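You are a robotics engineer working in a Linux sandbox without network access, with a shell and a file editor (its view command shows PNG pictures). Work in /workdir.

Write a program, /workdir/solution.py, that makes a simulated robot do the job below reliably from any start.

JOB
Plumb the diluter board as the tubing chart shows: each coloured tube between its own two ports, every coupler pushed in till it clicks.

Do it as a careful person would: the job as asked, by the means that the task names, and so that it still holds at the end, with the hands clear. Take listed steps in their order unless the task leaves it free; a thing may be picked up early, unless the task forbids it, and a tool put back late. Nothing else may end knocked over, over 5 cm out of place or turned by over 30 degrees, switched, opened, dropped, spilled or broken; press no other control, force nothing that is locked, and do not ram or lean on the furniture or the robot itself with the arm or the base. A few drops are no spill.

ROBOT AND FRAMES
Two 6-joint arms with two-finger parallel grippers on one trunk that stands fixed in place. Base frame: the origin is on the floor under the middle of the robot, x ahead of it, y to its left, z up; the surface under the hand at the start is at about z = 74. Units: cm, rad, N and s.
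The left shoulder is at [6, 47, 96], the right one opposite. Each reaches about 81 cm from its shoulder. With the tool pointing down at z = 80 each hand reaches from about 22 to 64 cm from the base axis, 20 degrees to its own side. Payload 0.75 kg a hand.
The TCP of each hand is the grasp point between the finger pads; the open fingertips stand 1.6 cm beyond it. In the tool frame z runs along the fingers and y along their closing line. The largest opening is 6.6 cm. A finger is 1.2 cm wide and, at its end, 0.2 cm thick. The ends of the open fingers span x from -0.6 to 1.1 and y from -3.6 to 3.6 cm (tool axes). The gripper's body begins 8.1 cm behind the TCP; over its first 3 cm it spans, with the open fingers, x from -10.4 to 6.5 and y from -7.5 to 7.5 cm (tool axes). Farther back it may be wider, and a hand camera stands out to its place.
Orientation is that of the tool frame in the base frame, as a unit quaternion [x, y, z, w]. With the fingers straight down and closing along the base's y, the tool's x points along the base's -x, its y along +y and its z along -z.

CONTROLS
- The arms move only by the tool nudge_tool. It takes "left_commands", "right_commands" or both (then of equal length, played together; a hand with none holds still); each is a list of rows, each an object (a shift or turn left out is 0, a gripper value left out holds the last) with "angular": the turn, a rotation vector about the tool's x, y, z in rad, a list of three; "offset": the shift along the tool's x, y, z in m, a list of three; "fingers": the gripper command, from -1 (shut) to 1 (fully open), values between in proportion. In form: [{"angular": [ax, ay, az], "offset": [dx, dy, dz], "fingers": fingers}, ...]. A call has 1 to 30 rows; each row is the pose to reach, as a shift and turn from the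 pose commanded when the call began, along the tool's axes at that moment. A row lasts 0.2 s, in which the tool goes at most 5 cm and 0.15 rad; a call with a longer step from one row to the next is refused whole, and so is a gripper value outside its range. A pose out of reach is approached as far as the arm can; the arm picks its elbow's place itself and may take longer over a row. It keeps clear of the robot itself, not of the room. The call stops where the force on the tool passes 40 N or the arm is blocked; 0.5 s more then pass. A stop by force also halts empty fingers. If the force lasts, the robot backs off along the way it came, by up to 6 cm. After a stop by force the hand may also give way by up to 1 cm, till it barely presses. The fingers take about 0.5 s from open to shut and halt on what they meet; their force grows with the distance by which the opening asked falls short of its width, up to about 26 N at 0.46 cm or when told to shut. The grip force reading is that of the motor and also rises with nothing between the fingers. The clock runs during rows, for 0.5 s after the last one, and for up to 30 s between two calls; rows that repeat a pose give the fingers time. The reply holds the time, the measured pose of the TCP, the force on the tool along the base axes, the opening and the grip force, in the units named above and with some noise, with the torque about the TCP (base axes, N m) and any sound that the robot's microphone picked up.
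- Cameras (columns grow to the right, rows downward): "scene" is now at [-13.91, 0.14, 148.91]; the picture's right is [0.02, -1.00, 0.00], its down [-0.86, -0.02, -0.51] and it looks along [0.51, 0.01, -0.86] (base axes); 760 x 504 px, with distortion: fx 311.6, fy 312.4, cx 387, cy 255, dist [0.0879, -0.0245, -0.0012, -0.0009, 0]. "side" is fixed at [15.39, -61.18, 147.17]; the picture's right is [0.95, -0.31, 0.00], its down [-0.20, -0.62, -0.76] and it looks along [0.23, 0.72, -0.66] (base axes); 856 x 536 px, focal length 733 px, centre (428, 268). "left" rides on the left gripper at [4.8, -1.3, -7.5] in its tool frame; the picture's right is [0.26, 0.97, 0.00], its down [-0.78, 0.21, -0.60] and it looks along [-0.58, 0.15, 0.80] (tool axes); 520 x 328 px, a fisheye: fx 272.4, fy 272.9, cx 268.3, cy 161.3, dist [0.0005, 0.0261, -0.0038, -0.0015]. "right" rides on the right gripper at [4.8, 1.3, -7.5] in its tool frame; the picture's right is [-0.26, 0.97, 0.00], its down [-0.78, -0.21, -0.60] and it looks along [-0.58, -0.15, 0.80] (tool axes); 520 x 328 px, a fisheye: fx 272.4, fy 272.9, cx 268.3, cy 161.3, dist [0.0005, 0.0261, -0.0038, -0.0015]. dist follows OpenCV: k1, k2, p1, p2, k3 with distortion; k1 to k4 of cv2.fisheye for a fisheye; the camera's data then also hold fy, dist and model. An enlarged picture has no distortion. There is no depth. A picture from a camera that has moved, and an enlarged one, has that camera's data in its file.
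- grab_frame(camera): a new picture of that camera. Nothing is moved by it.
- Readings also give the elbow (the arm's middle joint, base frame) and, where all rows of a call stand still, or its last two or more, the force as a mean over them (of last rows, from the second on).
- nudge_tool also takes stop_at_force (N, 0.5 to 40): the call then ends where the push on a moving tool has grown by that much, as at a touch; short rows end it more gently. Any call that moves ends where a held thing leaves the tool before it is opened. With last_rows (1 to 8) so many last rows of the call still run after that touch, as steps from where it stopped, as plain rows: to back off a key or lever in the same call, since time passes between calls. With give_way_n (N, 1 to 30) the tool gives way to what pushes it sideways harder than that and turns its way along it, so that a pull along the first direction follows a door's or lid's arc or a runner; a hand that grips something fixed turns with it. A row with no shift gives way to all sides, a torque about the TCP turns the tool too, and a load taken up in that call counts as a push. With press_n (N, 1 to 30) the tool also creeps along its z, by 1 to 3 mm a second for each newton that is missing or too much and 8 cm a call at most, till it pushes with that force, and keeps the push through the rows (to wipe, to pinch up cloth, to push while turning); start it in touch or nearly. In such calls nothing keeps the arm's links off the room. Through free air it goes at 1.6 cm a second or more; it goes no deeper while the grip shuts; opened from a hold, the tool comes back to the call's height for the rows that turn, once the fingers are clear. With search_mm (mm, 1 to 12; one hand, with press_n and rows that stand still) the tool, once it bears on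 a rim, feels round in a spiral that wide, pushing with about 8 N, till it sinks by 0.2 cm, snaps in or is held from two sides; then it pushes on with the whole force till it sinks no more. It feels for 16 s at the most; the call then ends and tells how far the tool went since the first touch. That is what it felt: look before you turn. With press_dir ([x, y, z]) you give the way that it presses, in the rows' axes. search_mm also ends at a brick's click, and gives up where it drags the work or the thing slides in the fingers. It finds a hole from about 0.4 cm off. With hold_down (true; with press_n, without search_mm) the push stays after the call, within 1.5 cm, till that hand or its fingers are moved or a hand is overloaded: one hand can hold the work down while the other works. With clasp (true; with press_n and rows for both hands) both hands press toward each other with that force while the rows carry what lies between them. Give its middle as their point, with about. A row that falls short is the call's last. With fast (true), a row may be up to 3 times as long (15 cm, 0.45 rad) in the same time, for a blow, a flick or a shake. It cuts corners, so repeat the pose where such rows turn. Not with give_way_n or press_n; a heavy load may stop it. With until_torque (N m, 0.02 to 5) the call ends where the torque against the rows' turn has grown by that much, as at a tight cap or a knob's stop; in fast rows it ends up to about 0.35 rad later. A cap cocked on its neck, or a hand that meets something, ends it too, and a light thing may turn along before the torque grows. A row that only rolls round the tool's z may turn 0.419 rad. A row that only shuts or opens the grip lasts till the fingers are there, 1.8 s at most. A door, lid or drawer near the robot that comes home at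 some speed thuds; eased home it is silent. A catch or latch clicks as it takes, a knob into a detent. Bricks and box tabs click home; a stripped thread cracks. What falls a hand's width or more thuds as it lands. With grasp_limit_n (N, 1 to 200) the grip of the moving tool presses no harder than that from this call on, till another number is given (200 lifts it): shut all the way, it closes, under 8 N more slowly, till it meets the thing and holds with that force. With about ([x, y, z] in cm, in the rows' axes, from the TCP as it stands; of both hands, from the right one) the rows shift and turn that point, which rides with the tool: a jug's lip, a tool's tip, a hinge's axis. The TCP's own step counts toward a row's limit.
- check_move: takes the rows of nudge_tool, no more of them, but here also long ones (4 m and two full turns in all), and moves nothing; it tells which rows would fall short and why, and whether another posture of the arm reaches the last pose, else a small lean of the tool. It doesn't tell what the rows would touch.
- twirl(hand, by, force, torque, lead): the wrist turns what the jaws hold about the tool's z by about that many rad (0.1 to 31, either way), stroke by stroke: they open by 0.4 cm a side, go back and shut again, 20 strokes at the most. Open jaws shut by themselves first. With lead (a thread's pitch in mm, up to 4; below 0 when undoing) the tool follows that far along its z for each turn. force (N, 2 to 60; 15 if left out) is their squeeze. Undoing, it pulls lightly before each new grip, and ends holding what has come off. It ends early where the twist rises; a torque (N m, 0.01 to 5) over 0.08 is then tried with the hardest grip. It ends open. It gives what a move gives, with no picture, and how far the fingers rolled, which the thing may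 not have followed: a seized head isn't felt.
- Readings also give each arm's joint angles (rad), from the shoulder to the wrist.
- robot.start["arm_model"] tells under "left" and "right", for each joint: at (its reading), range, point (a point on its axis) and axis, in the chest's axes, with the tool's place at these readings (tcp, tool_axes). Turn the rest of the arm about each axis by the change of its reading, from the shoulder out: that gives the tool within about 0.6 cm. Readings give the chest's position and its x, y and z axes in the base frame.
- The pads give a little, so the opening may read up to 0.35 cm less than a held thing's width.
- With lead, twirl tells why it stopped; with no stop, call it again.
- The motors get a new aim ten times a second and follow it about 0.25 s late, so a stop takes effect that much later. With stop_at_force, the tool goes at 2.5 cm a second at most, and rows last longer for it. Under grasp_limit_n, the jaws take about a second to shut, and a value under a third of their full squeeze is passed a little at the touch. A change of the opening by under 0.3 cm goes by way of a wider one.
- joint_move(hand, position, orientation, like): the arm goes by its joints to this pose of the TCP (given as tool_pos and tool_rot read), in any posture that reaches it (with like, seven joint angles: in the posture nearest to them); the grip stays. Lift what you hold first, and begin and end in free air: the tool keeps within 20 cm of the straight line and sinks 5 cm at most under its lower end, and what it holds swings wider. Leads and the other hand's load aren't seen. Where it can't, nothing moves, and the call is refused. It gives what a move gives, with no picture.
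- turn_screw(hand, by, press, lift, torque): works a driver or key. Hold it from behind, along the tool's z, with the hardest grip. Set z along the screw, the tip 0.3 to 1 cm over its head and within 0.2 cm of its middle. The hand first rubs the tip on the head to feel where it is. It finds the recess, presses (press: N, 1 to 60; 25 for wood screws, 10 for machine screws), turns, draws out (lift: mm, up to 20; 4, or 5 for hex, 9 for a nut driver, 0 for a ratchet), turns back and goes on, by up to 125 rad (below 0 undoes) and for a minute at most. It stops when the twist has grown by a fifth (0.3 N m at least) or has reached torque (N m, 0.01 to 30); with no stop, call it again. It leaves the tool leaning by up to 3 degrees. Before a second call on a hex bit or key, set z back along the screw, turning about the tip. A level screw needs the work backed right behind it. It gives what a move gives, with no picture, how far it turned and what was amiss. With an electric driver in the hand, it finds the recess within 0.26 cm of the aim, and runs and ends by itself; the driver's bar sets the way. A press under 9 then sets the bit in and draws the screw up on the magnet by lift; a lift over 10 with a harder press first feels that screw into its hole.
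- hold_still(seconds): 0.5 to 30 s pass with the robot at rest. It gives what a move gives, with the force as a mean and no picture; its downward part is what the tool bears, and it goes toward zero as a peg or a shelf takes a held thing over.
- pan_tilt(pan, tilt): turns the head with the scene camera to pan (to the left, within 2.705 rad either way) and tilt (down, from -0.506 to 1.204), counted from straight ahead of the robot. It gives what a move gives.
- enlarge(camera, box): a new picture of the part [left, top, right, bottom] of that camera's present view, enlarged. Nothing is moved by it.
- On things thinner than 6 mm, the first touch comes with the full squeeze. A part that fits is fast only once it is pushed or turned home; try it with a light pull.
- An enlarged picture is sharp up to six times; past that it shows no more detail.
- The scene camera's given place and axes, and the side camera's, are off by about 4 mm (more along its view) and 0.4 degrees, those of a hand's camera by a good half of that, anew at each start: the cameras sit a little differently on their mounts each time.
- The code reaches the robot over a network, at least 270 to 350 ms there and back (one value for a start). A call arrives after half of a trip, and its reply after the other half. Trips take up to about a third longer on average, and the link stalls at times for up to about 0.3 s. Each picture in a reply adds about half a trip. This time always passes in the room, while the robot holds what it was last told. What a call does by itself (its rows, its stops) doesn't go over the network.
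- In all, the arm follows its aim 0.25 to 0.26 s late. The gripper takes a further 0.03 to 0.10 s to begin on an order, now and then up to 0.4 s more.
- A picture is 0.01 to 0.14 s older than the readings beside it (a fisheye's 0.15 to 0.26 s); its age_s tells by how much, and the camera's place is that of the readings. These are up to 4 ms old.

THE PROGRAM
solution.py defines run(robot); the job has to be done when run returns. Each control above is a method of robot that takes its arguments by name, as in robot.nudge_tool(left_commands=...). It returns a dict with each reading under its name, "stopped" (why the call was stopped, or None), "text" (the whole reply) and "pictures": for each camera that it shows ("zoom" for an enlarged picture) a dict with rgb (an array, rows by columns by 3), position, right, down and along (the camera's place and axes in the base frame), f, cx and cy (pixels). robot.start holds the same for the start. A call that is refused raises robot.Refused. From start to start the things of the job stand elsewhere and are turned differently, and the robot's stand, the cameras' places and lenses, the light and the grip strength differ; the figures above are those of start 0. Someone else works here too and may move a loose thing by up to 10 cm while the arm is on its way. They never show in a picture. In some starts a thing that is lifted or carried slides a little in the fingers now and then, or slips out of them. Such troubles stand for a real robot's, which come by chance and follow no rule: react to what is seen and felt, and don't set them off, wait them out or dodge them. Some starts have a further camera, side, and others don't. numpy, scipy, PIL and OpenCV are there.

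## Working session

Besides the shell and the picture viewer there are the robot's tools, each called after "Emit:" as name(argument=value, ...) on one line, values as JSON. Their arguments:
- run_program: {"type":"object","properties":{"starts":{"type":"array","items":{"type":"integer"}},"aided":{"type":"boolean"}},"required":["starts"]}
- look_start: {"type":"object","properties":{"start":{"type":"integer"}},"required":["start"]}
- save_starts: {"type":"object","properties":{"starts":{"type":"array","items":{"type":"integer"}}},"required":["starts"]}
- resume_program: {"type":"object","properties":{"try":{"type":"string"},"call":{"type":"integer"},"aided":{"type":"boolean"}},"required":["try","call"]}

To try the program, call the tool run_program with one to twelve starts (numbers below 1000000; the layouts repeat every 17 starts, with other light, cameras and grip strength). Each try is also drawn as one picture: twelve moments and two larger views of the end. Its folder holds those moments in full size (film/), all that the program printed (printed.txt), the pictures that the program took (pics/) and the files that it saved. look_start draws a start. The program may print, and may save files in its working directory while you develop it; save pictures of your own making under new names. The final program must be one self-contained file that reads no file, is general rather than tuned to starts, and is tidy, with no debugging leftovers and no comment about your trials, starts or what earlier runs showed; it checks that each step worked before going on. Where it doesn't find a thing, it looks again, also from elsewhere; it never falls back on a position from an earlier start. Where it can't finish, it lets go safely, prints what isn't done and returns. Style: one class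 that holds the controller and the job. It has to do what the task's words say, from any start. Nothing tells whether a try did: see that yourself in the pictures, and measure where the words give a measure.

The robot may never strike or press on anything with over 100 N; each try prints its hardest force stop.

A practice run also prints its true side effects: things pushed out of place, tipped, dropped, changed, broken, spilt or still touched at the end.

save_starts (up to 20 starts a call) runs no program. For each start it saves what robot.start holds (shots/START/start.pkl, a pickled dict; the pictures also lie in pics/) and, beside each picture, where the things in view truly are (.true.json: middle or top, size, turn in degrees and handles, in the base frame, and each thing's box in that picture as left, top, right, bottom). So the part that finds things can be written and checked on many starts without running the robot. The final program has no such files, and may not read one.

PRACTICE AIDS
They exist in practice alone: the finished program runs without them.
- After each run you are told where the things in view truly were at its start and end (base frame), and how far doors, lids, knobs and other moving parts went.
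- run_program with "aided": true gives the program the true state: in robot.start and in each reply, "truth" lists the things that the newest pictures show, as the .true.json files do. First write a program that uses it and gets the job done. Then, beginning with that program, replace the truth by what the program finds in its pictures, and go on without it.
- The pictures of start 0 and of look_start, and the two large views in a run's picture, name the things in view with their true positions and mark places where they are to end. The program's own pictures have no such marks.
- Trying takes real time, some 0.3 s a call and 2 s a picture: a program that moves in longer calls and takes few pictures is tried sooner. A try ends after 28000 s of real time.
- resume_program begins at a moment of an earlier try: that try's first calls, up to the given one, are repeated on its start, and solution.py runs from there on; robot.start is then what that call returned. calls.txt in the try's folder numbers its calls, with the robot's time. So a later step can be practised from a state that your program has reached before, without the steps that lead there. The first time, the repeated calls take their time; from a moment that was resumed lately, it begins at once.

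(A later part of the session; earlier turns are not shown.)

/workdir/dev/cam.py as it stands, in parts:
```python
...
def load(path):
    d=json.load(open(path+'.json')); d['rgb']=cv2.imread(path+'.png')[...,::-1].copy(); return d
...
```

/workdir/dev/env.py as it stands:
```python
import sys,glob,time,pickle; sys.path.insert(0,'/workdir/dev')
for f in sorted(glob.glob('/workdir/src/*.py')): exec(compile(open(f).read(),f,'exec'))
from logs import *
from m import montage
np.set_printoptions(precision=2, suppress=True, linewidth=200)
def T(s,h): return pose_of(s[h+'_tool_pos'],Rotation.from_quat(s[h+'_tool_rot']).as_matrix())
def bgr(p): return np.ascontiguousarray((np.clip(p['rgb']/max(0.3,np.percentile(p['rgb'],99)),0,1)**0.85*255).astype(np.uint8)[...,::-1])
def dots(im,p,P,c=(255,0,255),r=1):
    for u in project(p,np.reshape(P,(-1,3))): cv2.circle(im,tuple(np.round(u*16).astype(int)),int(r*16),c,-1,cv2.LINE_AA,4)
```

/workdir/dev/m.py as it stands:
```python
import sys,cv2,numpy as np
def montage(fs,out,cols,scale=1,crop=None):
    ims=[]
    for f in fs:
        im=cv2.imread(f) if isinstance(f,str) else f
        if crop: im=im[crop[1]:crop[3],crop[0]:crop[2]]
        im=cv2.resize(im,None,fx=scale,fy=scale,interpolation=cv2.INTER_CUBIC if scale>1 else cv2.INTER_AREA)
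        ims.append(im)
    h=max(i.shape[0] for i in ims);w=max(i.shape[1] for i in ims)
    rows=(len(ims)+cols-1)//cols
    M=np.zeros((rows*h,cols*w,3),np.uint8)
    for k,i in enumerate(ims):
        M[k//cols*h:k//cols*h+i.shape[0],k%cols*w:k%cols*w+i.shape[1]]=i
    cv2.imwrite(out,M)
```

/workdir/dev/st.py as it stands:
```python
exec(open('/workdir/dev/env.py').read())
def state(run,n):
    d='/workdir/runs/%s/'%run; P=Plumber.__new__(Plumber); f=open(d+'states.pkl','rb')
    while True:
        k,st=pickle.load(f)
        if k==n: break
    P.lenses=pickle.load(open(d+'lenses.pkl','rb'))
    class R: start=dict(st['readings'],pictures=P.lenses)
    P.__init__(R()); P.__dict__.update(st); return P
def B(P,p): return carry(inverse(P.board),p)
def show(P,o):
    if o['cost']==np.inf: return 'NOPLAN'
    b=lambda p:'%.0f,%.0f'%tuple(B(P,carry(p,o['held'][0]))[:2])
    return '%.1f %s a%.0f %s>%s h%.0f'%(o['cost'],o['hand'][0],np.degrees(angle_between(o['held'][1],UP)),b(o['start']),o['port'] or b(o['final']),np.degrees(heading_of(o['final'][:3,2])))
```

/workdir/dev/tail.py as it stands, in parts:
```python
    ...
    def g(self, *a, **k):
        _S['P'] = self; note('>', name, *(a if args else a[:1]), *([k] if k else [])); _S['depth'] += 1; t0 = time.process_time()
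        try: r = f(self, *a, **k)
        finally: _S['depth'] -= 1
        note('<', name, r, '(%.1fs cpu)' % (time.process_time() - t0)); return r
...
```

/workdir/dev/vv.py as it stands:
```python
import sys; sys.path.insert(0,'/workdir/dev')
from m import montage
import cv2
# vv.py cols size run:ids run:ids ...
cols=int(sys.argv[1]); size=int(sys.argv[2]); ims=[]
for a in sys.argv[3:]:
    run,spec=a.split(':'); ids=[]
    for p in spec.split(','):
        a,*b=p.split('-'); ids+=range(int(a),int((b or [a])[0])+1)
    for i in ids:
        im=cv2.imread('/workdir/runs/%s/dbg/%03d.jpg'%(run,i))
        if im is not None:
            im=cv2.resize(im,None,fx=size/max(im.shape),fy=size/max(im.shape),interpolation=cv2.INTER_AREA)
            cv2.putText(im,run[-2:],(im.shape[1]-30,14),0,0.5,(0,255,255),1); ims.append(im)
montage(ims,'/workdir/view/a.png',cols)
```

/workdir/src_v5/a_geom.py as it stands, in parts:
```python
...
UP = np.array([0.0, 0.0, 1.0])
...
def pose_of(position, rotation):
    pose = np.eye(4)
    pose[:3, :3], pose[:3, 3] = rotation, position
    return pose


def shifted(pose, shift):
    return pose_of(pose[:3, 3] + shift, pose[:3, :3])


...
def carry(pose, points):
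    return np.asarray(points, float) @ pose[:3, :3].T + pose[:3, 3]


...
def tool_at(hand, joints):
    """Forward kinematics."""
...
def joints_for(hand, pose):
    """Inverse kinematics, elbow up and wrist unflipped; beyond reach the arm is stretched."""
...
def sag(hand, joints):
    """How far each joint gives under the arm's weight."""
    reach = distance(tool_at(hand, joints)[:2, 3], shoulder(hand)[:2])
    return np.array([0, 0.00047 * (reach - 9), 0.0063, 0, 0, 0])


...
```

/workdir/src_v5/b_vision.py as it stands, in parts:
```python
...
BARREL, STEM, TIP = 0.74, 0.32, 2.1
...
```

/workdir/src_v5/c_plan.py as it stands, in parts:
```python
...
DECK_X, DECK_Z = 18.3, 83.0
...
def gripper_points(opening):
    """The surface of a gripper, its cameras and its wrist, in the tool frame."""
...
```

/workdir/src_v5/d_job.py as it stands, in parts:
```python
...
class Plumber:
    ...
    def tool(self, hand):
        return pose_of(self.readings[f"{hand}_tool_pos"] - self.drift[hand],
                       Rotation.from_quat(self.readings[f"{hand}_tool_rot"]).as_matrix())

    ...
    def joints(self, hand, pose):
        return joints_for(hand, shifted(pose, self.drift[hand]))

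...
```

```bash
cd /workdir && python dev/s.py 019_start4 1136 1200 'drive|push' | cut -c1-170 | head -60; cat > /tmp/a.py <<'E'
exec(open('/workdir/dev/st.py').read())
for run,n in (('019_start4',501),('019_start4',510),('019_start13',126),('019_start13',135)):
    P=state(run,n); t=P.tool('right'); j=P.joints('right',t)
    print(j, ((P.joints('right',shifted(t,-1*UP))-j)*1e3).round(1), (P.trim['right']*1e3).round(), P.lead['right']*1e3)
    print('  cmd-meas', ((joints_for('right',P.command['right'])-j+sag('right',j))*1e3).round())
    print('  dtip/dq', np.array([(carry(tool_at('right',j+d),P.held[0]+TIP*P.held[1])-carry(tool_at('right',j),P.held[0]+TIP*P.held[1]))*10 for d in np.eye(6)*1e-3]).T)
E
python /tmp/a.py
```

```text
===== 019_start4
1136.5 #481 drive r 46 to [47.50 -20.49 84.26] err [0.08 -0.28 -0.25] dq (-3, 2, -2, -13, -3, 4) w 1.27 F (-6, -1, 2) 
1139.5 #483 drive r 7 to [46.57 -19.28 82.33] err [0.02 -0.08 -0.06] dq (-1, 1, -2, -6, 0, 6) w 1.27 F (-5, -2, 2) 
1142.1 #485 drive r 6 to [46.44 -19.24 81.86] err [0.10 0.07 0.14] dq (1, -3, 1, 5, -5, -8) w 1.27 F (-3, -2, 1) 
1144.2 #486 drive r 6 to [46.44 -19.24 81.86] err [-0.10 -0.14 -0.21] dq (-2, 4, 2, -2, 3, -4) w 1.27 F (-5, -2, 2) 
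1146.2 #487 drive r 6 to [46.44 -19.24 81.86] err [-0.04 0.05 0.01] dq (1, 1, -3, -4, 3, 7) w 1.27 F (-5, -2, 2) 
1148.3 #488 drive r 6 to [46.44 -19.24 81.86] err [0.14 0.03 0.05] dq (0, 2, -6, -2, 1, 7) w 1.27 F (-6, -2, 1) 
1151.0 #490 drive r 6 to [46.44 -19.21 81.85] err [0.08 0.00 -0.10] dq (0, 3, -1, 3, -3, -3) w 1.27 F (-5, -2, 2) 
1153.0 #491 drive r 6 to [46.44 -19.21 81.85] err [-0.03 -0.14 0.01] dq (-3, -3, 5, 1, -1, -7) w 1.27 F (-3, -1, 2) 
1155.1 #492 drive r 6 to [46.44 -19.21 81.85] err [-0.13 0.05 0.02] dq (2, -1, 2, -1, 2, 0) w 1.27 F (-6, -2, 2) 
1157.1 #493 drive r 6 to [46.44 -19.21 81.85] err [0.03 0.10 0.02] dq (2, 1, -4, -1, 1, 2) w 1.27 F (-5, -2, 2) 
1159.8 #495 drive r 6 to [46.42 -19.23 81.85] err [0.08 -0.02 0.11] dq (0, -5, 6, 6, -8, 0) w 1.27 F (-4, -2, 1) 
1161.9 #496 drive r 6 to [46.42 -19.23 81.85] err [-0.09 -0.13 -0.06] dq (-2, 1, 0, -5, 5, 2) w 1.27 F (-6, -2, 2) 
1163.9 #497 drive r 6 to [46.42 -19.23 81.85] err [0.01 0.17 0.08] dq (3, 1, -5, -1, 1, 6) w 1.27 F (-6, -1, 2) 
1166.0 #498 drive r 6 to [46.42 -19.23 81.85] err [-0.13 -0.07 -0.00] dq (-1, -3, 5, 0, 1, -3) w 1.27 F (-6, -2, 3) 
1168.7 #500 drive r 6 to [46.41 -19.22 81.86] err [0.04 -0.03 -0.02] dq (0, -1, 2, -1, -5, -2) w 1.27 F (-5, -2, 2) 
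1171.7 #502 push r 8 to [46.49 -19.29 80.77] err [0.29 0.07 0.34] dq (-2, -1, -8, 6, 6, 5) w 1.27 F (-6, -3, 10) 
1174.0 #504 push r 4 to [46.77 -19.21 81.41] err [0.40 0.28 0.80] dq (2, -8, -16, -4, 7, 4) w 1.27 F (3, 1, -5) 
1175.0 #505 drive r 1 to [47.17 -18.93 82.23] err [0.04 0.06 0.15] dq (1, -2, -3, -1, 2, 1) w 1.27 F (-2, 0, -3) 
1177.7 #507 drive r 6 to [46.39 -19.20 82.45] err [0.11 0.14 0.11] dq (1, 2, -7, 1, 4, 4) w 1.27 F (-4, -1, 2) 
1180.4 #509 drive r 6 to [46.46 -19.38 81.91] err [-0.04 -0.01 -0.07] dq (0, 1, 3, 3, -2, -2) w 1.27 F (-6, -2, 2) 
1183.5 #511 push r 8 to [46.47 -19.43 80.76] err [0.16 0.08 0.29] dq (-1, -2, -3, 7, 4, -2) w 1.27 F (-2, -1, 9) 
1185.8 #513 push r 4 to [46.62 -19.34 81.35] err [0.13 -0.00 0.48] dq (-1, -7, -6, -7, 8, -5) w 1.27 F (1, 0, -4) 
1186.8 #514 drive r 1 to [46.73 -19.32 82.26] err [-0.10 -0.17 -0.30] dq (-3, 7, -1, -6, 5, -10) w 1.27 F (6, 3, -5) 
1189.5 #516 drive r 6 to [46.42 -19.32 82.48] err [0.07 -0.03 -0.08] dq (0, 1, -3, -6, -2, -1) w 1.27 F (-6, -2, 2) 
1192.2 #518 drive r 6 to [46.46 -19.36 81.86] err [-0.08 -0.06 -0.02] dq (-2, -1, 5, 4, 1, -3) w 1.27 F (-5, -1, 2) 
1194.2 #519 drive r 6 to [46.46 -19.36 81.86] err [-0.02 -0.02 0.05] dq (0, -2, 2, 1, 0, -3) w 1.27 F (-6, -2, 2) 
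1197.3 #521 push r 8 to [46.50 -19.43 80.79] err [0.28 0.09 0.26] dq (-2, 1, -8, 7, 4, 5) w 1.27 F (-6, -3, 9) 
1199.6 #523 push r 4 to [46.76 -19.32 81.35] err [0.34 0.11 0.70] dq (1, -10, -11, -7, 4, 6) w 1.27 F (0, 0, -4) 
[ 0.29  0.69  1.63  1.08  1.02 -2.17] [  0.   22.7  -1.7  11.6  -9.8 -21.9] [ 1.  2. -2.  5.  2. -1.] [-2. 13. -6.  6. -4. -2.]
  cmd-meas [-1. 16. -9. 11. -0. -2.]
  dtip/dq [[-0.29 -0.17 -0.36  0.07 -0.21 -0.02]
 [ 0.41 -0.05 -0.11  0.13  0.06 -0.  ]
 [ 0.   -0.48 -0.24  0.12  0.08 -0.  ]]
[ 0.28  0.69  1.64  1.11  1.03 -2.2 ] [  0.   23.   -2.1  11.3  -9.2 -21.8] [-0.  0.  1.  2.  1. -2.] [-2. 13. -6.  6. -4. -2.]
  cmd-meas [-2. 13. -6.  7. -2. -4.]
  dtip/dq [[-0.29 -0.17 -0.36  0.08 -0.2  -0.02]
 [ 0.41 -0.05 -0.1   0.13  0.06 -0.  ]
 [ 0.   -0.48 -0.24  0.12  0.09 -0.  ]]
[ 0.42  0.71  1.61  1.11  0.96 -2.08] [  0.   22.8  -2.2  13.1  -9.1 -22.6] [-2. -2.  6.  6.  0. -5.] [-2. 13. -6.  6. -4. -2.]
  cmd-meas [-4. 10.  1. 14. -5. -7.]
  dtip/dq [[-0.34 -0.17 -0.34  0.06 -0.21 -0.02]
 [ 0.39 -0.07 -0.15  0.13  0.04 -0.  ]
 [ 0.   -0.5  -0.26  0.11  0.08  0.  ]]
[ 0.42  0.71  1.61  1.12  0.96 -2.09] [  0.   22.8  -2.3  13.1  -8.9 -22.7] [-0. -3.  4.  4.  2. -3.] [-2. 13. -6.  6. -4. -2.]
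  cmd-meas [-2. 10. -1. 10. -3. -5.]
  dtip/dq [[-0.34 -0.17 -0.34  0.06 -0.21 -0.02]
 [ 0.39 -0.07 -0.15  0.13  0.05 -0.  ]
 [ 0.   -0.5  -0.26  0.11  0.08  0.  ]]
```

```bash
cd /workdir && grep -h "out of reach" runs/019_*/trace.txt | cut -c1-420; python dev/s.py 019_start7 278 400 | cut -c1-200 | grep -v seen | head -70
```

```text
 347.6 #152     !! nudge_tool None right hand out of reach, approached as far as the arm can: row 4 (row 4: the arm would meet the robot's body; short by 0.4 cm and 0.017 rad)
 349.4 #153     !! nudge_tool None right hand out of reach, approached as far as the arm can: row 5 (row 5: the arm would meet the robot's body; short by 0.4 cm and 0.0 rad)
 309.1 #141     !! nudge_tool None right hand out of reach, approached as far as the arm can: row 1 (row 1: the arm would meet the robot's body; short by 1.1 cm and 0.017 rad)
 311.0 #143     !! nudge_tool None right hand out of reach, approached as far as the arm can: row 1 (row 1: the arm would meet the robot's body; short by 1.1 cm and 0.035 rad)
 627.5 #255     !! nudge_tool None right hand out of reach, approached as far as the arm can: row 3 (row 3: the arm would meet the robot's body; short by 1.1 cm and 0.052 rad)
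 662.9 #268     !! nudge_tool None right hand out of reach, approached as far as the arm can: row 5 (row 5: the arm would meet the robot's body; short by 0.5 cm and 0.0 rad)
 359.4 #161     !! nudge_tool None left hand out of reach, approached as far as the arm can: row 2 (row 2: the arm would meet the robot's body; short by 0.4 cm and 0.017 rad)
 361.0 #162     !! nudge_tool None left hand out of reach, approached as far as the arm can: row 4 (row 4: the arm would meet the robot's body; short by 0.3 cm and 0.0 rad)
===== 019_start7
286.5 #129 drive r 24 to [24.24 -15.57 81.35] err [-0.04 -0.13 -0.28] dq (1, 8, 0, -3, 1, 0) w 5.06 F (-4, -7, 2) 
286.5 #130 fit_coupler pic44 black at [23.77 -19.22 75.97] d [0.86 0.40 1.23] ax [0.05 -1.00 0.01] deg 8.71 m 0.91 0.79
286.5 #130 < approach (PLAN 4.4 r a52 -26,-20>mixer A h80, ([23.77 -19.22 75.97], [0.05 -1.00 0.01])) 
286.5 #130 > pick right black PLAN 4.4 r a52 -26,-20>mixer A h80 ([23.77 -19.22 75.97], [0.05 -1.00 0.01])
290.6 #131 drive r 7 to [24.44 -16.64 79.22] err [0.01 0.03 -0.22] dq (2, 5, -2, -4, -3, 1) w 2.64 F (1, 2, 2) 
290.6 #132 fit_coupler pic45 black at [23.77 -18.96 76.09] d [-0.00 0.26 0.12] ax [0.02 -0.99 -0.11] deg 7.20 m 0.93 0.70
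293.5 #133 drive r 7 to [24.18 -17.54 77.59] err [0.05 -0.03 -0.10] dq (1, 1, 1, -5, -4, 1) w 2.64 F (0, 2, 2) 
293.5 #134 fit_coupler pic46 black at [23.58 -19.20 75.90] d [-0.19 -0.24 -0.19] ax [0.03 -1.00 -0.05] deg 3.96 m 0.91 0.75
296.3 #135 drive r 6 to [23.95 -17.68 77.30] err [-0.03 -0.08 0.02] dq (0, -1, 3, -1, 1, 2) w 2.64 F (1, 1, 2) 
296.3 #136 fit_coupler pic47 black at [23.54 -19.11 75.80] d [-0.03 0.09 -0.10] ax [0.01 -0.99 -0.14] deg 5.32 m 0.93 0.70
298.3 #137 grip r 0 -> 0.00 25.90
298.3 #137 < pick False 
298.3 #137 > let_go right
299.5 #138 grip r 2.70 -> 2.71 0.00
301.4 #139 drive r 5 to [24.74 -15.56 81.17] err [-0.12 0.02 -0.10] dq (-2, 6, -5, 9, 7, -3) w 2.71 F (1, 0, -4) 
301.4 #139 < let_go None 
307.0 #140 drive r 24 to [28.00 -45.00 102.00] err [-0.08 -0.02 0.07] dq (-4, -7, 4, 4, -3, -4) w 4.99 F (6, 0, 2) 
307.0 #140 < advance None 
307.0 #141 > advance black PLAN 6.9 r a52 -26,-20>mixer A h80
307.0 #141 > approach black PLAN 6.9 r a52 -26,-20>mixer A h80
315.8 #143 drive r 24 to [24.19 -15.57 81.35] err [0.02 -0.26 -0.26] dq (0, 3, 8, -7, -6, 2) w 4.99 F (-3, -5, 1) 
315.8 #144 fit_coupler pic49 black at [23.78 -19.17 76.03] d [0.82 0.48 1.29] ax [0.05 -1.00 0.00] deg 7.52 m 0.90 0.80
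315.8 #144 < approach (PLAN 6.9 r a52 -26,-20>mixer A h80, ([23.78 -19.17 76.03], [0.05 -1.00 0.00])) 
315.8 #144 > pick right black PLAN 6.9 r a52 -26,-20>mixer A h80 ([23.78 -19.17 76.03], [0.05 -1.00 0.00])
319.9 #145 drive r 7 to [24.40 -16.60 79.29] err [0.03 -0.09 -0.23] dq (1, 3, 4, -5, -8, -1) w 2.71 F (1, 1, 3) 
319.9 #146 fit_coupler pic50 black at [23.74 -18.99 76.05] d [-0.04 0.18 0.01] ax [0.02 -0.99 -0.11] deg 7.02 m 0.94 0.68
323.0 #147 drive r 7 to [24.12 -17.58 77.53] err [0.02 0.05 -0.14] dq (0, 4, -3, 1, -1, 3) w 2.71 F (0, 1, 3) 
323.0 #148 fit_coupler pic51 black at [23.51 -19.19 75.73] d [-0.22 -0.20 -0.32] ax [0.01 -0.99 -0.14] deg 1.84 m 0.92 0.68
325.7 #149 drive r 6 to [23.91 -17.82 77.26] err [-0.01 0.04 -0.04] dq (0, 4, -5, 1, 5, -2) w 2.71 F (0, 1, 2) 
325.7 #150 fit_coupler pic52 black at [23.44 -19.27 75.66] d [-0.07 -0.08 -0.06] ax [0.04 -1.00 -0.04] deg 6.37 m 0.93 0.75
327.7 #151 grip r 0 -> 0.00 25.50
327.7 #151 < pick False 
327.7 #151 > let_go right
328.9 #152 grip r 2.70 -> 2.71 0.00
330.7 #153 drive r 5 to [24.78 -15.90 81.37] err [-0.18 -0.05 0.00] dq (0, 0, 3, 6, 3, 1) w 2.71 F (0, 1, -4) 
330.7 #153 < let_go None 
336.1 #154 drive r 23 to [28.00 -45.00 102.00] err [-0.10 0.10 0.17] dq (1, -8, 1, 4, 1, 1) w 4.99 F (4, 1, 3) 
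336.1 #154 < advance None 
336.1 #155 > advance black PLAN 6.8 l a90 -26,17>-15,18 h73
336.1 #155 > approach black PLAN 6.8 l a90 -26,17>-15,18 h73
353.2 #157 drive l 22 to [23.29 17.21 81.77] err [-0.16 0.41 -0.40] dq (0, 7, 7, -7, 1, 1) w 4.97 F (-2, 4, 2) 
353.2 #158 fit_coupler pic54 black at [23.00 18.28 74.28] d [-0.34 0.38 -0.46] ax [0.09 0.99 -0.07] deg 4.16 m 0.67 0.77
353.2 #158 < approach (PLAN 6.8 l a90 -26,17>-15,18 h73, ([23.00 18.28 74.28], [0.09 0.99 -0.07])) 
353.2 #158 > pick left black PLAN 6.8 l a90 -26,17>-15,18 h73 ([23.00 18.28 74.28], [0.09 0.99 -0.07])
357.4 #159 drive l 8 to [22.96 17.77 77.56] err [-0.12 -0.02 -0.16] dq (4, 3, 3, -1, -7, 8) w 2.66 F (0, -2, 2) 
357.4 #160 fit_coupler pic55 black at [22.89 18.12 74.21] d [-0.11 -0.16 -0.08] ax [0.09 1.00 0.00] deg 4.17 m 0.77 0.73
359.4 #161 !! None left hand out of reach, approached as far as the arm can: row 2 (row 2: the arm would meet the robot's body; short by 0.4 cm and 0.017 rad)
359.4 #161 drive l 7 to [22.82 17.43 75.24] err [-0.07 0.18 0.70] dq (-7, -25, 10, 20, 12, -31) w 2.66 F (-3, 4, 2) 
361.0 #162 !! None left hand out of reach, approached as far as the arm can: row 4 (row 4: the arm would meet the robot's body; short by 0.3 cm and 0.0 rad)
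361.0 #162 drive l 6 to [22.82 17.43 75.24] err [-0.37 0.12 0.72] dq (6, -24, 6, 5, 26, -14) w 2.66 F (-3, 4, 1) 
363.0 #163 drive l 6 to [22.82 17.43 75.24] err [-0.13 -0.13 0.81] dq (6, -24, 1, -2, 19, 5) w 2.66 F (-2, 4, 2) 
365.1 #164 drive l 6 to [22.82 17.43 75.24] err [-0.03 -0.03 0.76] dq (0, -24, 5, 4, 13, -3) w 2.66 F (-3, 4, 2) 
365.1 #165 fit_coupler pic56 black at [22.92 18.20 74.34] d [0.03 0.08 0.13] ax [0.07 0.99 0.07] deg 4.35 m 0.76 0.75
367.8 #166 drive l 6 to [22.87 17.43 75.31] err [0.05 -0.24 0.90] dq (2, -27, 3, 2, 10, -3) w 2.66 F (-2, 0, 2) 
369.8 #167 drive l 6 to [22.87 17.43 75.31] err [0.06 -0.22 0.95] dq (2, -26, -2, 2, 20, 1) w 2.66 F (0, -2, 2) 
371.8 #168 drive l 6 to [22.87 17.43 75.31] err [0.08 -0.06 0.83] dq (-1, -25, 3, 1, 14, 2) w 2.66 F (1, -2, 2) 
373.9 #169 drive l 6 to [22.87 17.43 75.31] err [0.01 -0.15 0.85] dq (4, -24, 1, -5, 16, 5) w 2.66 F (1, -2, 2) 
373.9 #170 fit_coupler pic57 black at [23.01 18.23 74.34] d [0.09 0.02 -0.00] ax [0.08 1.00 0.04] deg 1.85 m 0.70 0.80
376.7 #171 drive l 6 to [22.95 17.49 75.34] err [0.25 -0.18 0.97] dq (-4, -26, -3, 4, 18, -9) w 2.66 F (-2, 4, 3) 
378.7 #172 drive l 6 to [22.95 17.49 75.34] err [0.01 -0.11 0.87] dq (2, -24, -1, 0, 21, 0) w 2.66 F (-2, 4, 2) 
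380.7 #173 drive l 6 to [22.95 17.49 75.34] err [0.06 -0.09 0.91] dq (1, -25, -1, -3, 23, 3) w 2.66 F (-2, 3, 2) 
382.7 #174 drive l 6 to [22.95 17.49 75.34] err [0.08 -0.06 0.86] dq (-2, -25, 2, 2, 17, -2) w 2.66 F (-2, 4, 2) 
382.7 #175 fit_coupler pic58 black at [22.95 18.23 74.33] d [-0.06 0.00 -0.01] ax [0.08 1.00 0.06] deg 0.96 m 0.80 0.77
384.7 #176 grip l 0 -> 1.28 33.30
384.7 #176 < pick True 
384.7 #176 > put_down left black [22.95 -19.70 74.74]
392.6 #177 drive l 15 to [33.90 17.83 77.03] err [-0.72 0.04 1.13] dq (7, -34, 13, 12, 31, -12) w 1.28 F (0, -2, 1) 
392.6 #177 < put_down None 
392.6 #177 > let_go left
```

```bash
cd /workdir && python dev/vv.py 4 380 019_start7:44-47,54,55,56,58; cat > /tmp/a.py <<'E'
exec(open('/workdir/dev/st.py').read())
import glob
def calls(run):
    f=open('/workdir/runs/%s/calls.pkl'%run,'rb'); out=[]
    while True:
        try: out.append(pickle.load(f))
        except EOFError: return out
for d in sorted(glob.glob('/workdir/runs/019_*')+glob.glob('/workdir/runs/016_*')):
    run=d.split('/')[-1]; cs=calls(run); prev=None; worst={}
    for n,(c,k,r) in enumerate(cs):
        if c!='nudge_tool': continue
        h='left' if 'left_commands' in k else 'right'
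        t=pose_of(r[h+'_tool_pos'],Rotation.from_quat(r[h+'_tool_rot']).as_matrix())
        pts=carry(t,gripper_points(2.7)); g=np.maximum(pts[:,0]-DECK_X,pts[:,2]-DECK_Z)
        oor='out of reach' in r['text']
        if oor or g.min()<1.2: print(run,n+1,h,'OOR' if oor else '   ',round(g.min(),2),pts[g.argmin()],gripper_points(2.7)[g.argmin()],t[:3,3])
E
python /tmp/a.py | cut -c1-150 | head -80
```

```text
016_start0 129 left     1.19 [19.49 19.8  81.87] [-3.5 -7.5 -8. ] [26.52 27.54 77.04]
016_start0 131 left     1.09 [19.39 21.44 81.68] [-3.5 -7.5 -8. ] [26.18 28.56 75.7 ]
016_start0 132 left     0.97 [19.27 21.47 81.72] [-3.5 -7.5 -8. ] [26.03 28.6  75.72]
016_start0 134 left     0.67 [18.97 20.66 80.24] [-3.5 -7.5 -8. ] [25.96 28.51 75.56]
016_start0 135 left     0.67 [18.97 20.46 80.28] [-3.5 -7.5 -8. ] [25.97 28.28 75.55]
016_start0 136 left     0.58 [18.88 20.46 80.18] [-3.5 -7.5 -8. ] [25.93 28.29 75.53]
016_start0 137 left     0.6 [18.9  20.49 80.23] [-3.5 -7.5 -8. ] [25.93 28.3  75.54]
016_start0 139 left     0.69 [18.99 20.85 80.8 ] [-3.5 -7.5 -8. ] [25.95 28.4  75.6 ]
016_start0 140 left     0.97 [19.27 21.07 80.8 ] [-3.5 -7.5 -8. ] [26.13 28.71 75.6 ]
016_start0 141 left     0.89 [19.19 21.02 80.65] [-3.5 -7.5 -8. ] [26.11 28.7  75.58]
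016_start0 142 left     0.91 [19.21 21.08 80.73] [-3.5 -7.5 -8. ] [26.13 28.71 75.58]
016_start0 144 left     0.94 [19.24 21.2  80.6 ] [-3.5 -7.5 -8. ] [26.2  28.77 75.42]
016_start12 275 left OOR 14.6 [32.9   0.16 83.9 ] [ 2.6 -7.5 -8. ] [40.65  0.1  75.71]
016_start7 133 left OOR 10.87 [29.17  6.46 93.74] [ 0.   -1.52  1.6 ] [30.73  6.75 95.27]
019_start14 23 right     1.0 [ 19.3  -16.16  83.34] [ 1.38  7.5  -8.  ] [ 26.77 -20.53  76.46]
019_start14 25 right     1.05 [ 19.35 -18.34  82.64] [ 2.6  7.5 -8. ] [ 26.94 -21.74  75.03]
019_start14 27 right     1.16 [ 19.46 -18.47  82.62] [ 2.6  7.5 -8. ] [ 27.11 -21.81  75.04]
019_start14 29 right     1.13 [ 19.43 -18.49  82.57] [ 2.6  7.5 -8. ] [ 27.1  -21.83  75.02]
019_start14 152 right OOR 1.12 [ 18.6  -19.43  84.12] [-3.5  6.  -8. ] [ 24.44 -23.32  76.18]
019_start14 153 right OOR 1.14 [ 18.39 -19.08  84.14] [-3.5  6.  -8. ] [ 24.2  -23.13  76.26]
019_start14 154 right     1.12 [ 17.14 -18.99  84.12] [-3.5  7.5 -8. ] [ 24.52 -23.    76.25]
019_start14 155 right     1.14 [ 17.36 -18.84  84.14] [-3.5  7.5 -8. ] [ 24.68 -22.96  76.27]
019_start14 157 right     1.12 [ 16.61 -25.58  84.12] [ 2.6  7.5 -8. ] [ 24.24 -22.93  76.26]
019_start14 158 right     1.15 [ 16.74 -25.69  84.15] [ 2.6  7.5 -8. ] [ 24.38 -23.02  76.3 ]
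019_start14 159 right     1.17 [ 16.72 -25.69  84.17] [ 2.6  7.5 -8. ] [ 24.33 -22.99  76.31]
019_start14 160 right     1.18 [ 18.16 -25.77  84.18] [ 2.6  6.  -8. ] [ 24.24 -23.05  76.28]
019_start14 162 right     1.18 [ 16.92 -25.84  84.18] [ 2.6  7.5 -8. ] [ 24.55 -23.04  76.38]
019_start14 163 right     1.1 [ 16.83 -25.87  84.1 ] [ 2.6  7.5 -8. ] [ 24.46 -23.04  76.3 ]
019_start14 164 right     1.07 [ 16.8  -25.92  84.07] [ 2.6  7.5 -8. ] [ 24.43 -23.07  76.28]
019_start14 165 right     1.14 [ 16.7  -25.95  84.14] [ 2.6  7.5 -8. ] [ 24.3  -23.07  76.33]
019_start14 167 right     1.1 [ 16.73 -25.87  84.1 ] [ 2.6  7.5 -8. ] [ 24.38 -22.97  76.34]
019_start16 23 right     0.84 [ 19.14 -16.9   83.23] [ -2.28   7.5  -10.4 ] [ 26.89 -24.91  76.5 ]
019_start16 25 right     0.58 [ 18.88 -22.56  83.49] [ 2.6  7.5 -9.2] [ 26.76 -25.91  74.87]
019_start16 26 right     0.81 [ 19.11 -22.69  83.51] [ 2.6  7.5 -9.2] [ 26.93 -26.06  74.85]
019_start16 28 right     0.68 [ 18.98 -22.66  83.5 ] [ 2.6  7.5 -9.2] [ 26.78 -26.06  74.82]
019_start16 140 right     -0.64 [ 17.66 -12.29  80.95] [-3.5  7.5 -8. ] [ 23.92 -20.02  75.15]
019_start16 141 right OOR -0.66 [ 17.64 -12.31  80.95] [-3.5  7.5 -8. ] [ 23.91 -20.03  75.15]
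019_start16 143 right OOR -0.67 [ 17.63 -12.31  80.97] [-3.5  7.5 -8. ] [ 23.9  -20.03  75.17]
019_start16 144 right     -0.64 [ 17.66 -12.3   81.66] [-3.5  7.5 -8. ] [ 23.95 -19.85  75.66]
019_start16 145 right     -0.52 [ 17.78 -12.41  81.38] [-3.5  7.5 -8. ] [ 23.95 -20.08  75.41]
019_start16 146 right     -0.56 [ 17.74 -12.44  81.29] [-3.5  7.5 -8. ] [ 23.97 -20.11  75.39]
019_start16 148 right     -0.56 [ 17.74 -12.46  81.27] [-3.5  7.5 -8. ] [ 23.97 -20.13  75.37]
019_start2 167 left     0.92 [19.22  9.23 82.45] [ -3.5  -7.5 -10.4] [28.66 16.68 76.79]
019_start2 169 left     0.91 [19.21 10.46 81.25] [ -3.5  -7.5 -10.4] [28.56 17.69 75.17]
019_start2 170 left     0.91 [19.21 10.49 81.21] [ -3.5  -7.5 -10.4] [28.6  17.69 75.16]
019_start2 172 left     0.94 [19.24 10.58 81.08] [ -3.5  -7.5 -10.4] [28.69 17.75 75.08]
019_start4 255 right OOR 1.26 [ 19.56 -20.88  83.69] [ 2.06  3.14 -4.  ] [ 22.68 -18.56  79.82]
019_start4 256 right     1.15 [ 19.12 -22.57  84.15] [ 2.39  3.49 -5.2 ] [ 22.56 -19.94  79.03]
019_start4 257 right     1.09 [ 19.39 -22.15  82.95] [ 2.06  3.14 -4.  ] [ 22.49 -19.92  79.  ]
019_start4 258 right     1.01 [ 19.31 -22.22  82.97] [ 2.06  3.14 -4.  ] [ 22.38 -20.02  78.99]
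019_start4 259 right     1.01 [ 19.31 -22.21  82.97] [ 2.06  3.14 -4.  ] [ 22.39 -20.    79.  ]
019_start4 268 right OOR 0.31 [ 18.42 -12.1   83.31] [-3.5  6.  -8. ] [ 23.04 -17.97  75.8 ]
019_start4 269 right     0.35 [ 18.59 -11.77  83.35] [-3.5  6.  -8. ] [ 23.24 -17.61  75.83]
019_start4 270 right     0.34 [ 18.41 -11.9   83.34] [-3.5  6.  -8. ] [ 23.03 -17.75  75.81]
019_start4 271 right     0.28 [ 18.24 -12.19  83.28] [-3.5  6.  -8. ] [ 22.87 -18.07  75.78]
019_start4 273 right     0.56 [ 18.11 -12.05  83.56] [-3.5  6.  -8. ] [ 22.71 -17.76  75.91]
019_start4 274 right     0.43 [ 18.13 -12.18  83.43] [-3.5  6.  -8. ] [ 22.7  -17.94  75.8 ]
019_start4 275 right     0.39 [ 18.02 -12.33  83.39] [-3.5  6.  -8. ] [ 22.61 -18.07  75.76]
019_start4 276 right     0.56 [ 18.15 -12.13  83.56] [-3.5  6.  -8. ] [ 22.77 -17.82  75.91]
019_start4 278 right     0.87 [ 18.23 -12.5   83.87] [-3.5  6.  -8. ] [ 22.79 -17.85  75.95]
019_start4 279 right     0.82 [ 18.25 -12.74  83.82] [-3.5  6.  -8. ] [ 22.82 -18.08  75.89]
019_start4 280 right     0.84 [ 18.17 -12.57  83.84] [-3.5  6.  -8. ] [ 22.68 -17.91  75.88]
019_start4 281 right     0.89 [ 18.08 -12.7   83.89] [-3.5  6.  -8. ] [ 22.64 -18.03  75.95]
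019_start4 283 right     0.84 [ 18.04 -12.72  83.84] [-3.5  6.  -8. ] [ 22.59 -18.06  75.9 ]
019_start7 161 left OOR 1.08 [19.36 21.53 84.08] [ 2.6 -6.  -8. ] [25.02 18.28 76.07]
019_start7 162 left OOR 1.11 [18.42 15.34 84.11] [-3.5 -6.  -8. ] [24.72 18.22 76.09]
019_start7 163 left     1.14 [17.71 21.28 84.14] [ 2.6 -7.5 -8. ] [24.96 17.97 76.18]
019_start7 164 left     1.09 [17.81 21.38 84.09] [ 2.6 -7.5 -8. ] [25.06 18.07 76.13]
019_start7 166 left     1.04 [17.33 14.47 84.04] [-3.5 -7.5 -8. ] [25.18 17.87 76.34]
019_start7 167 left     1.09 [17.37 14.41 84.09] [-3.5 -7.5 -8. ] [25.19 17.89 76.39]
019_start7 168 left     0.97 [17.4  14.55 83.97] [-3.5 -7.5 -8. ] [25.21 18.05 76.27]
019_start7 169 left     0.96 [17.28 14.49 83.96] [-3.5 -7.5 -8. ] [25.14 17.96 76.29]
019_start7 172 left     1.16 [17.42 14.84 84.16] [-3.5 -7.5 -8. ] [25.23 18.06 76.34]
019_start7 173 left     1.19 [17.46 14.85 84.19] [-3.5 -7.5 -8. ] [25.28 18.08 76.38]
019_start7 174 left     1.16 [17.5  14.89 84.16] [-3.5 -7.5 -8. ] [25.3  18.11 76.33]
019_start7 176 left     1.16 [17.62 14.92 84.16] [-3.5 -7.5 -8. ] [25.41 18.11 76.31]
```

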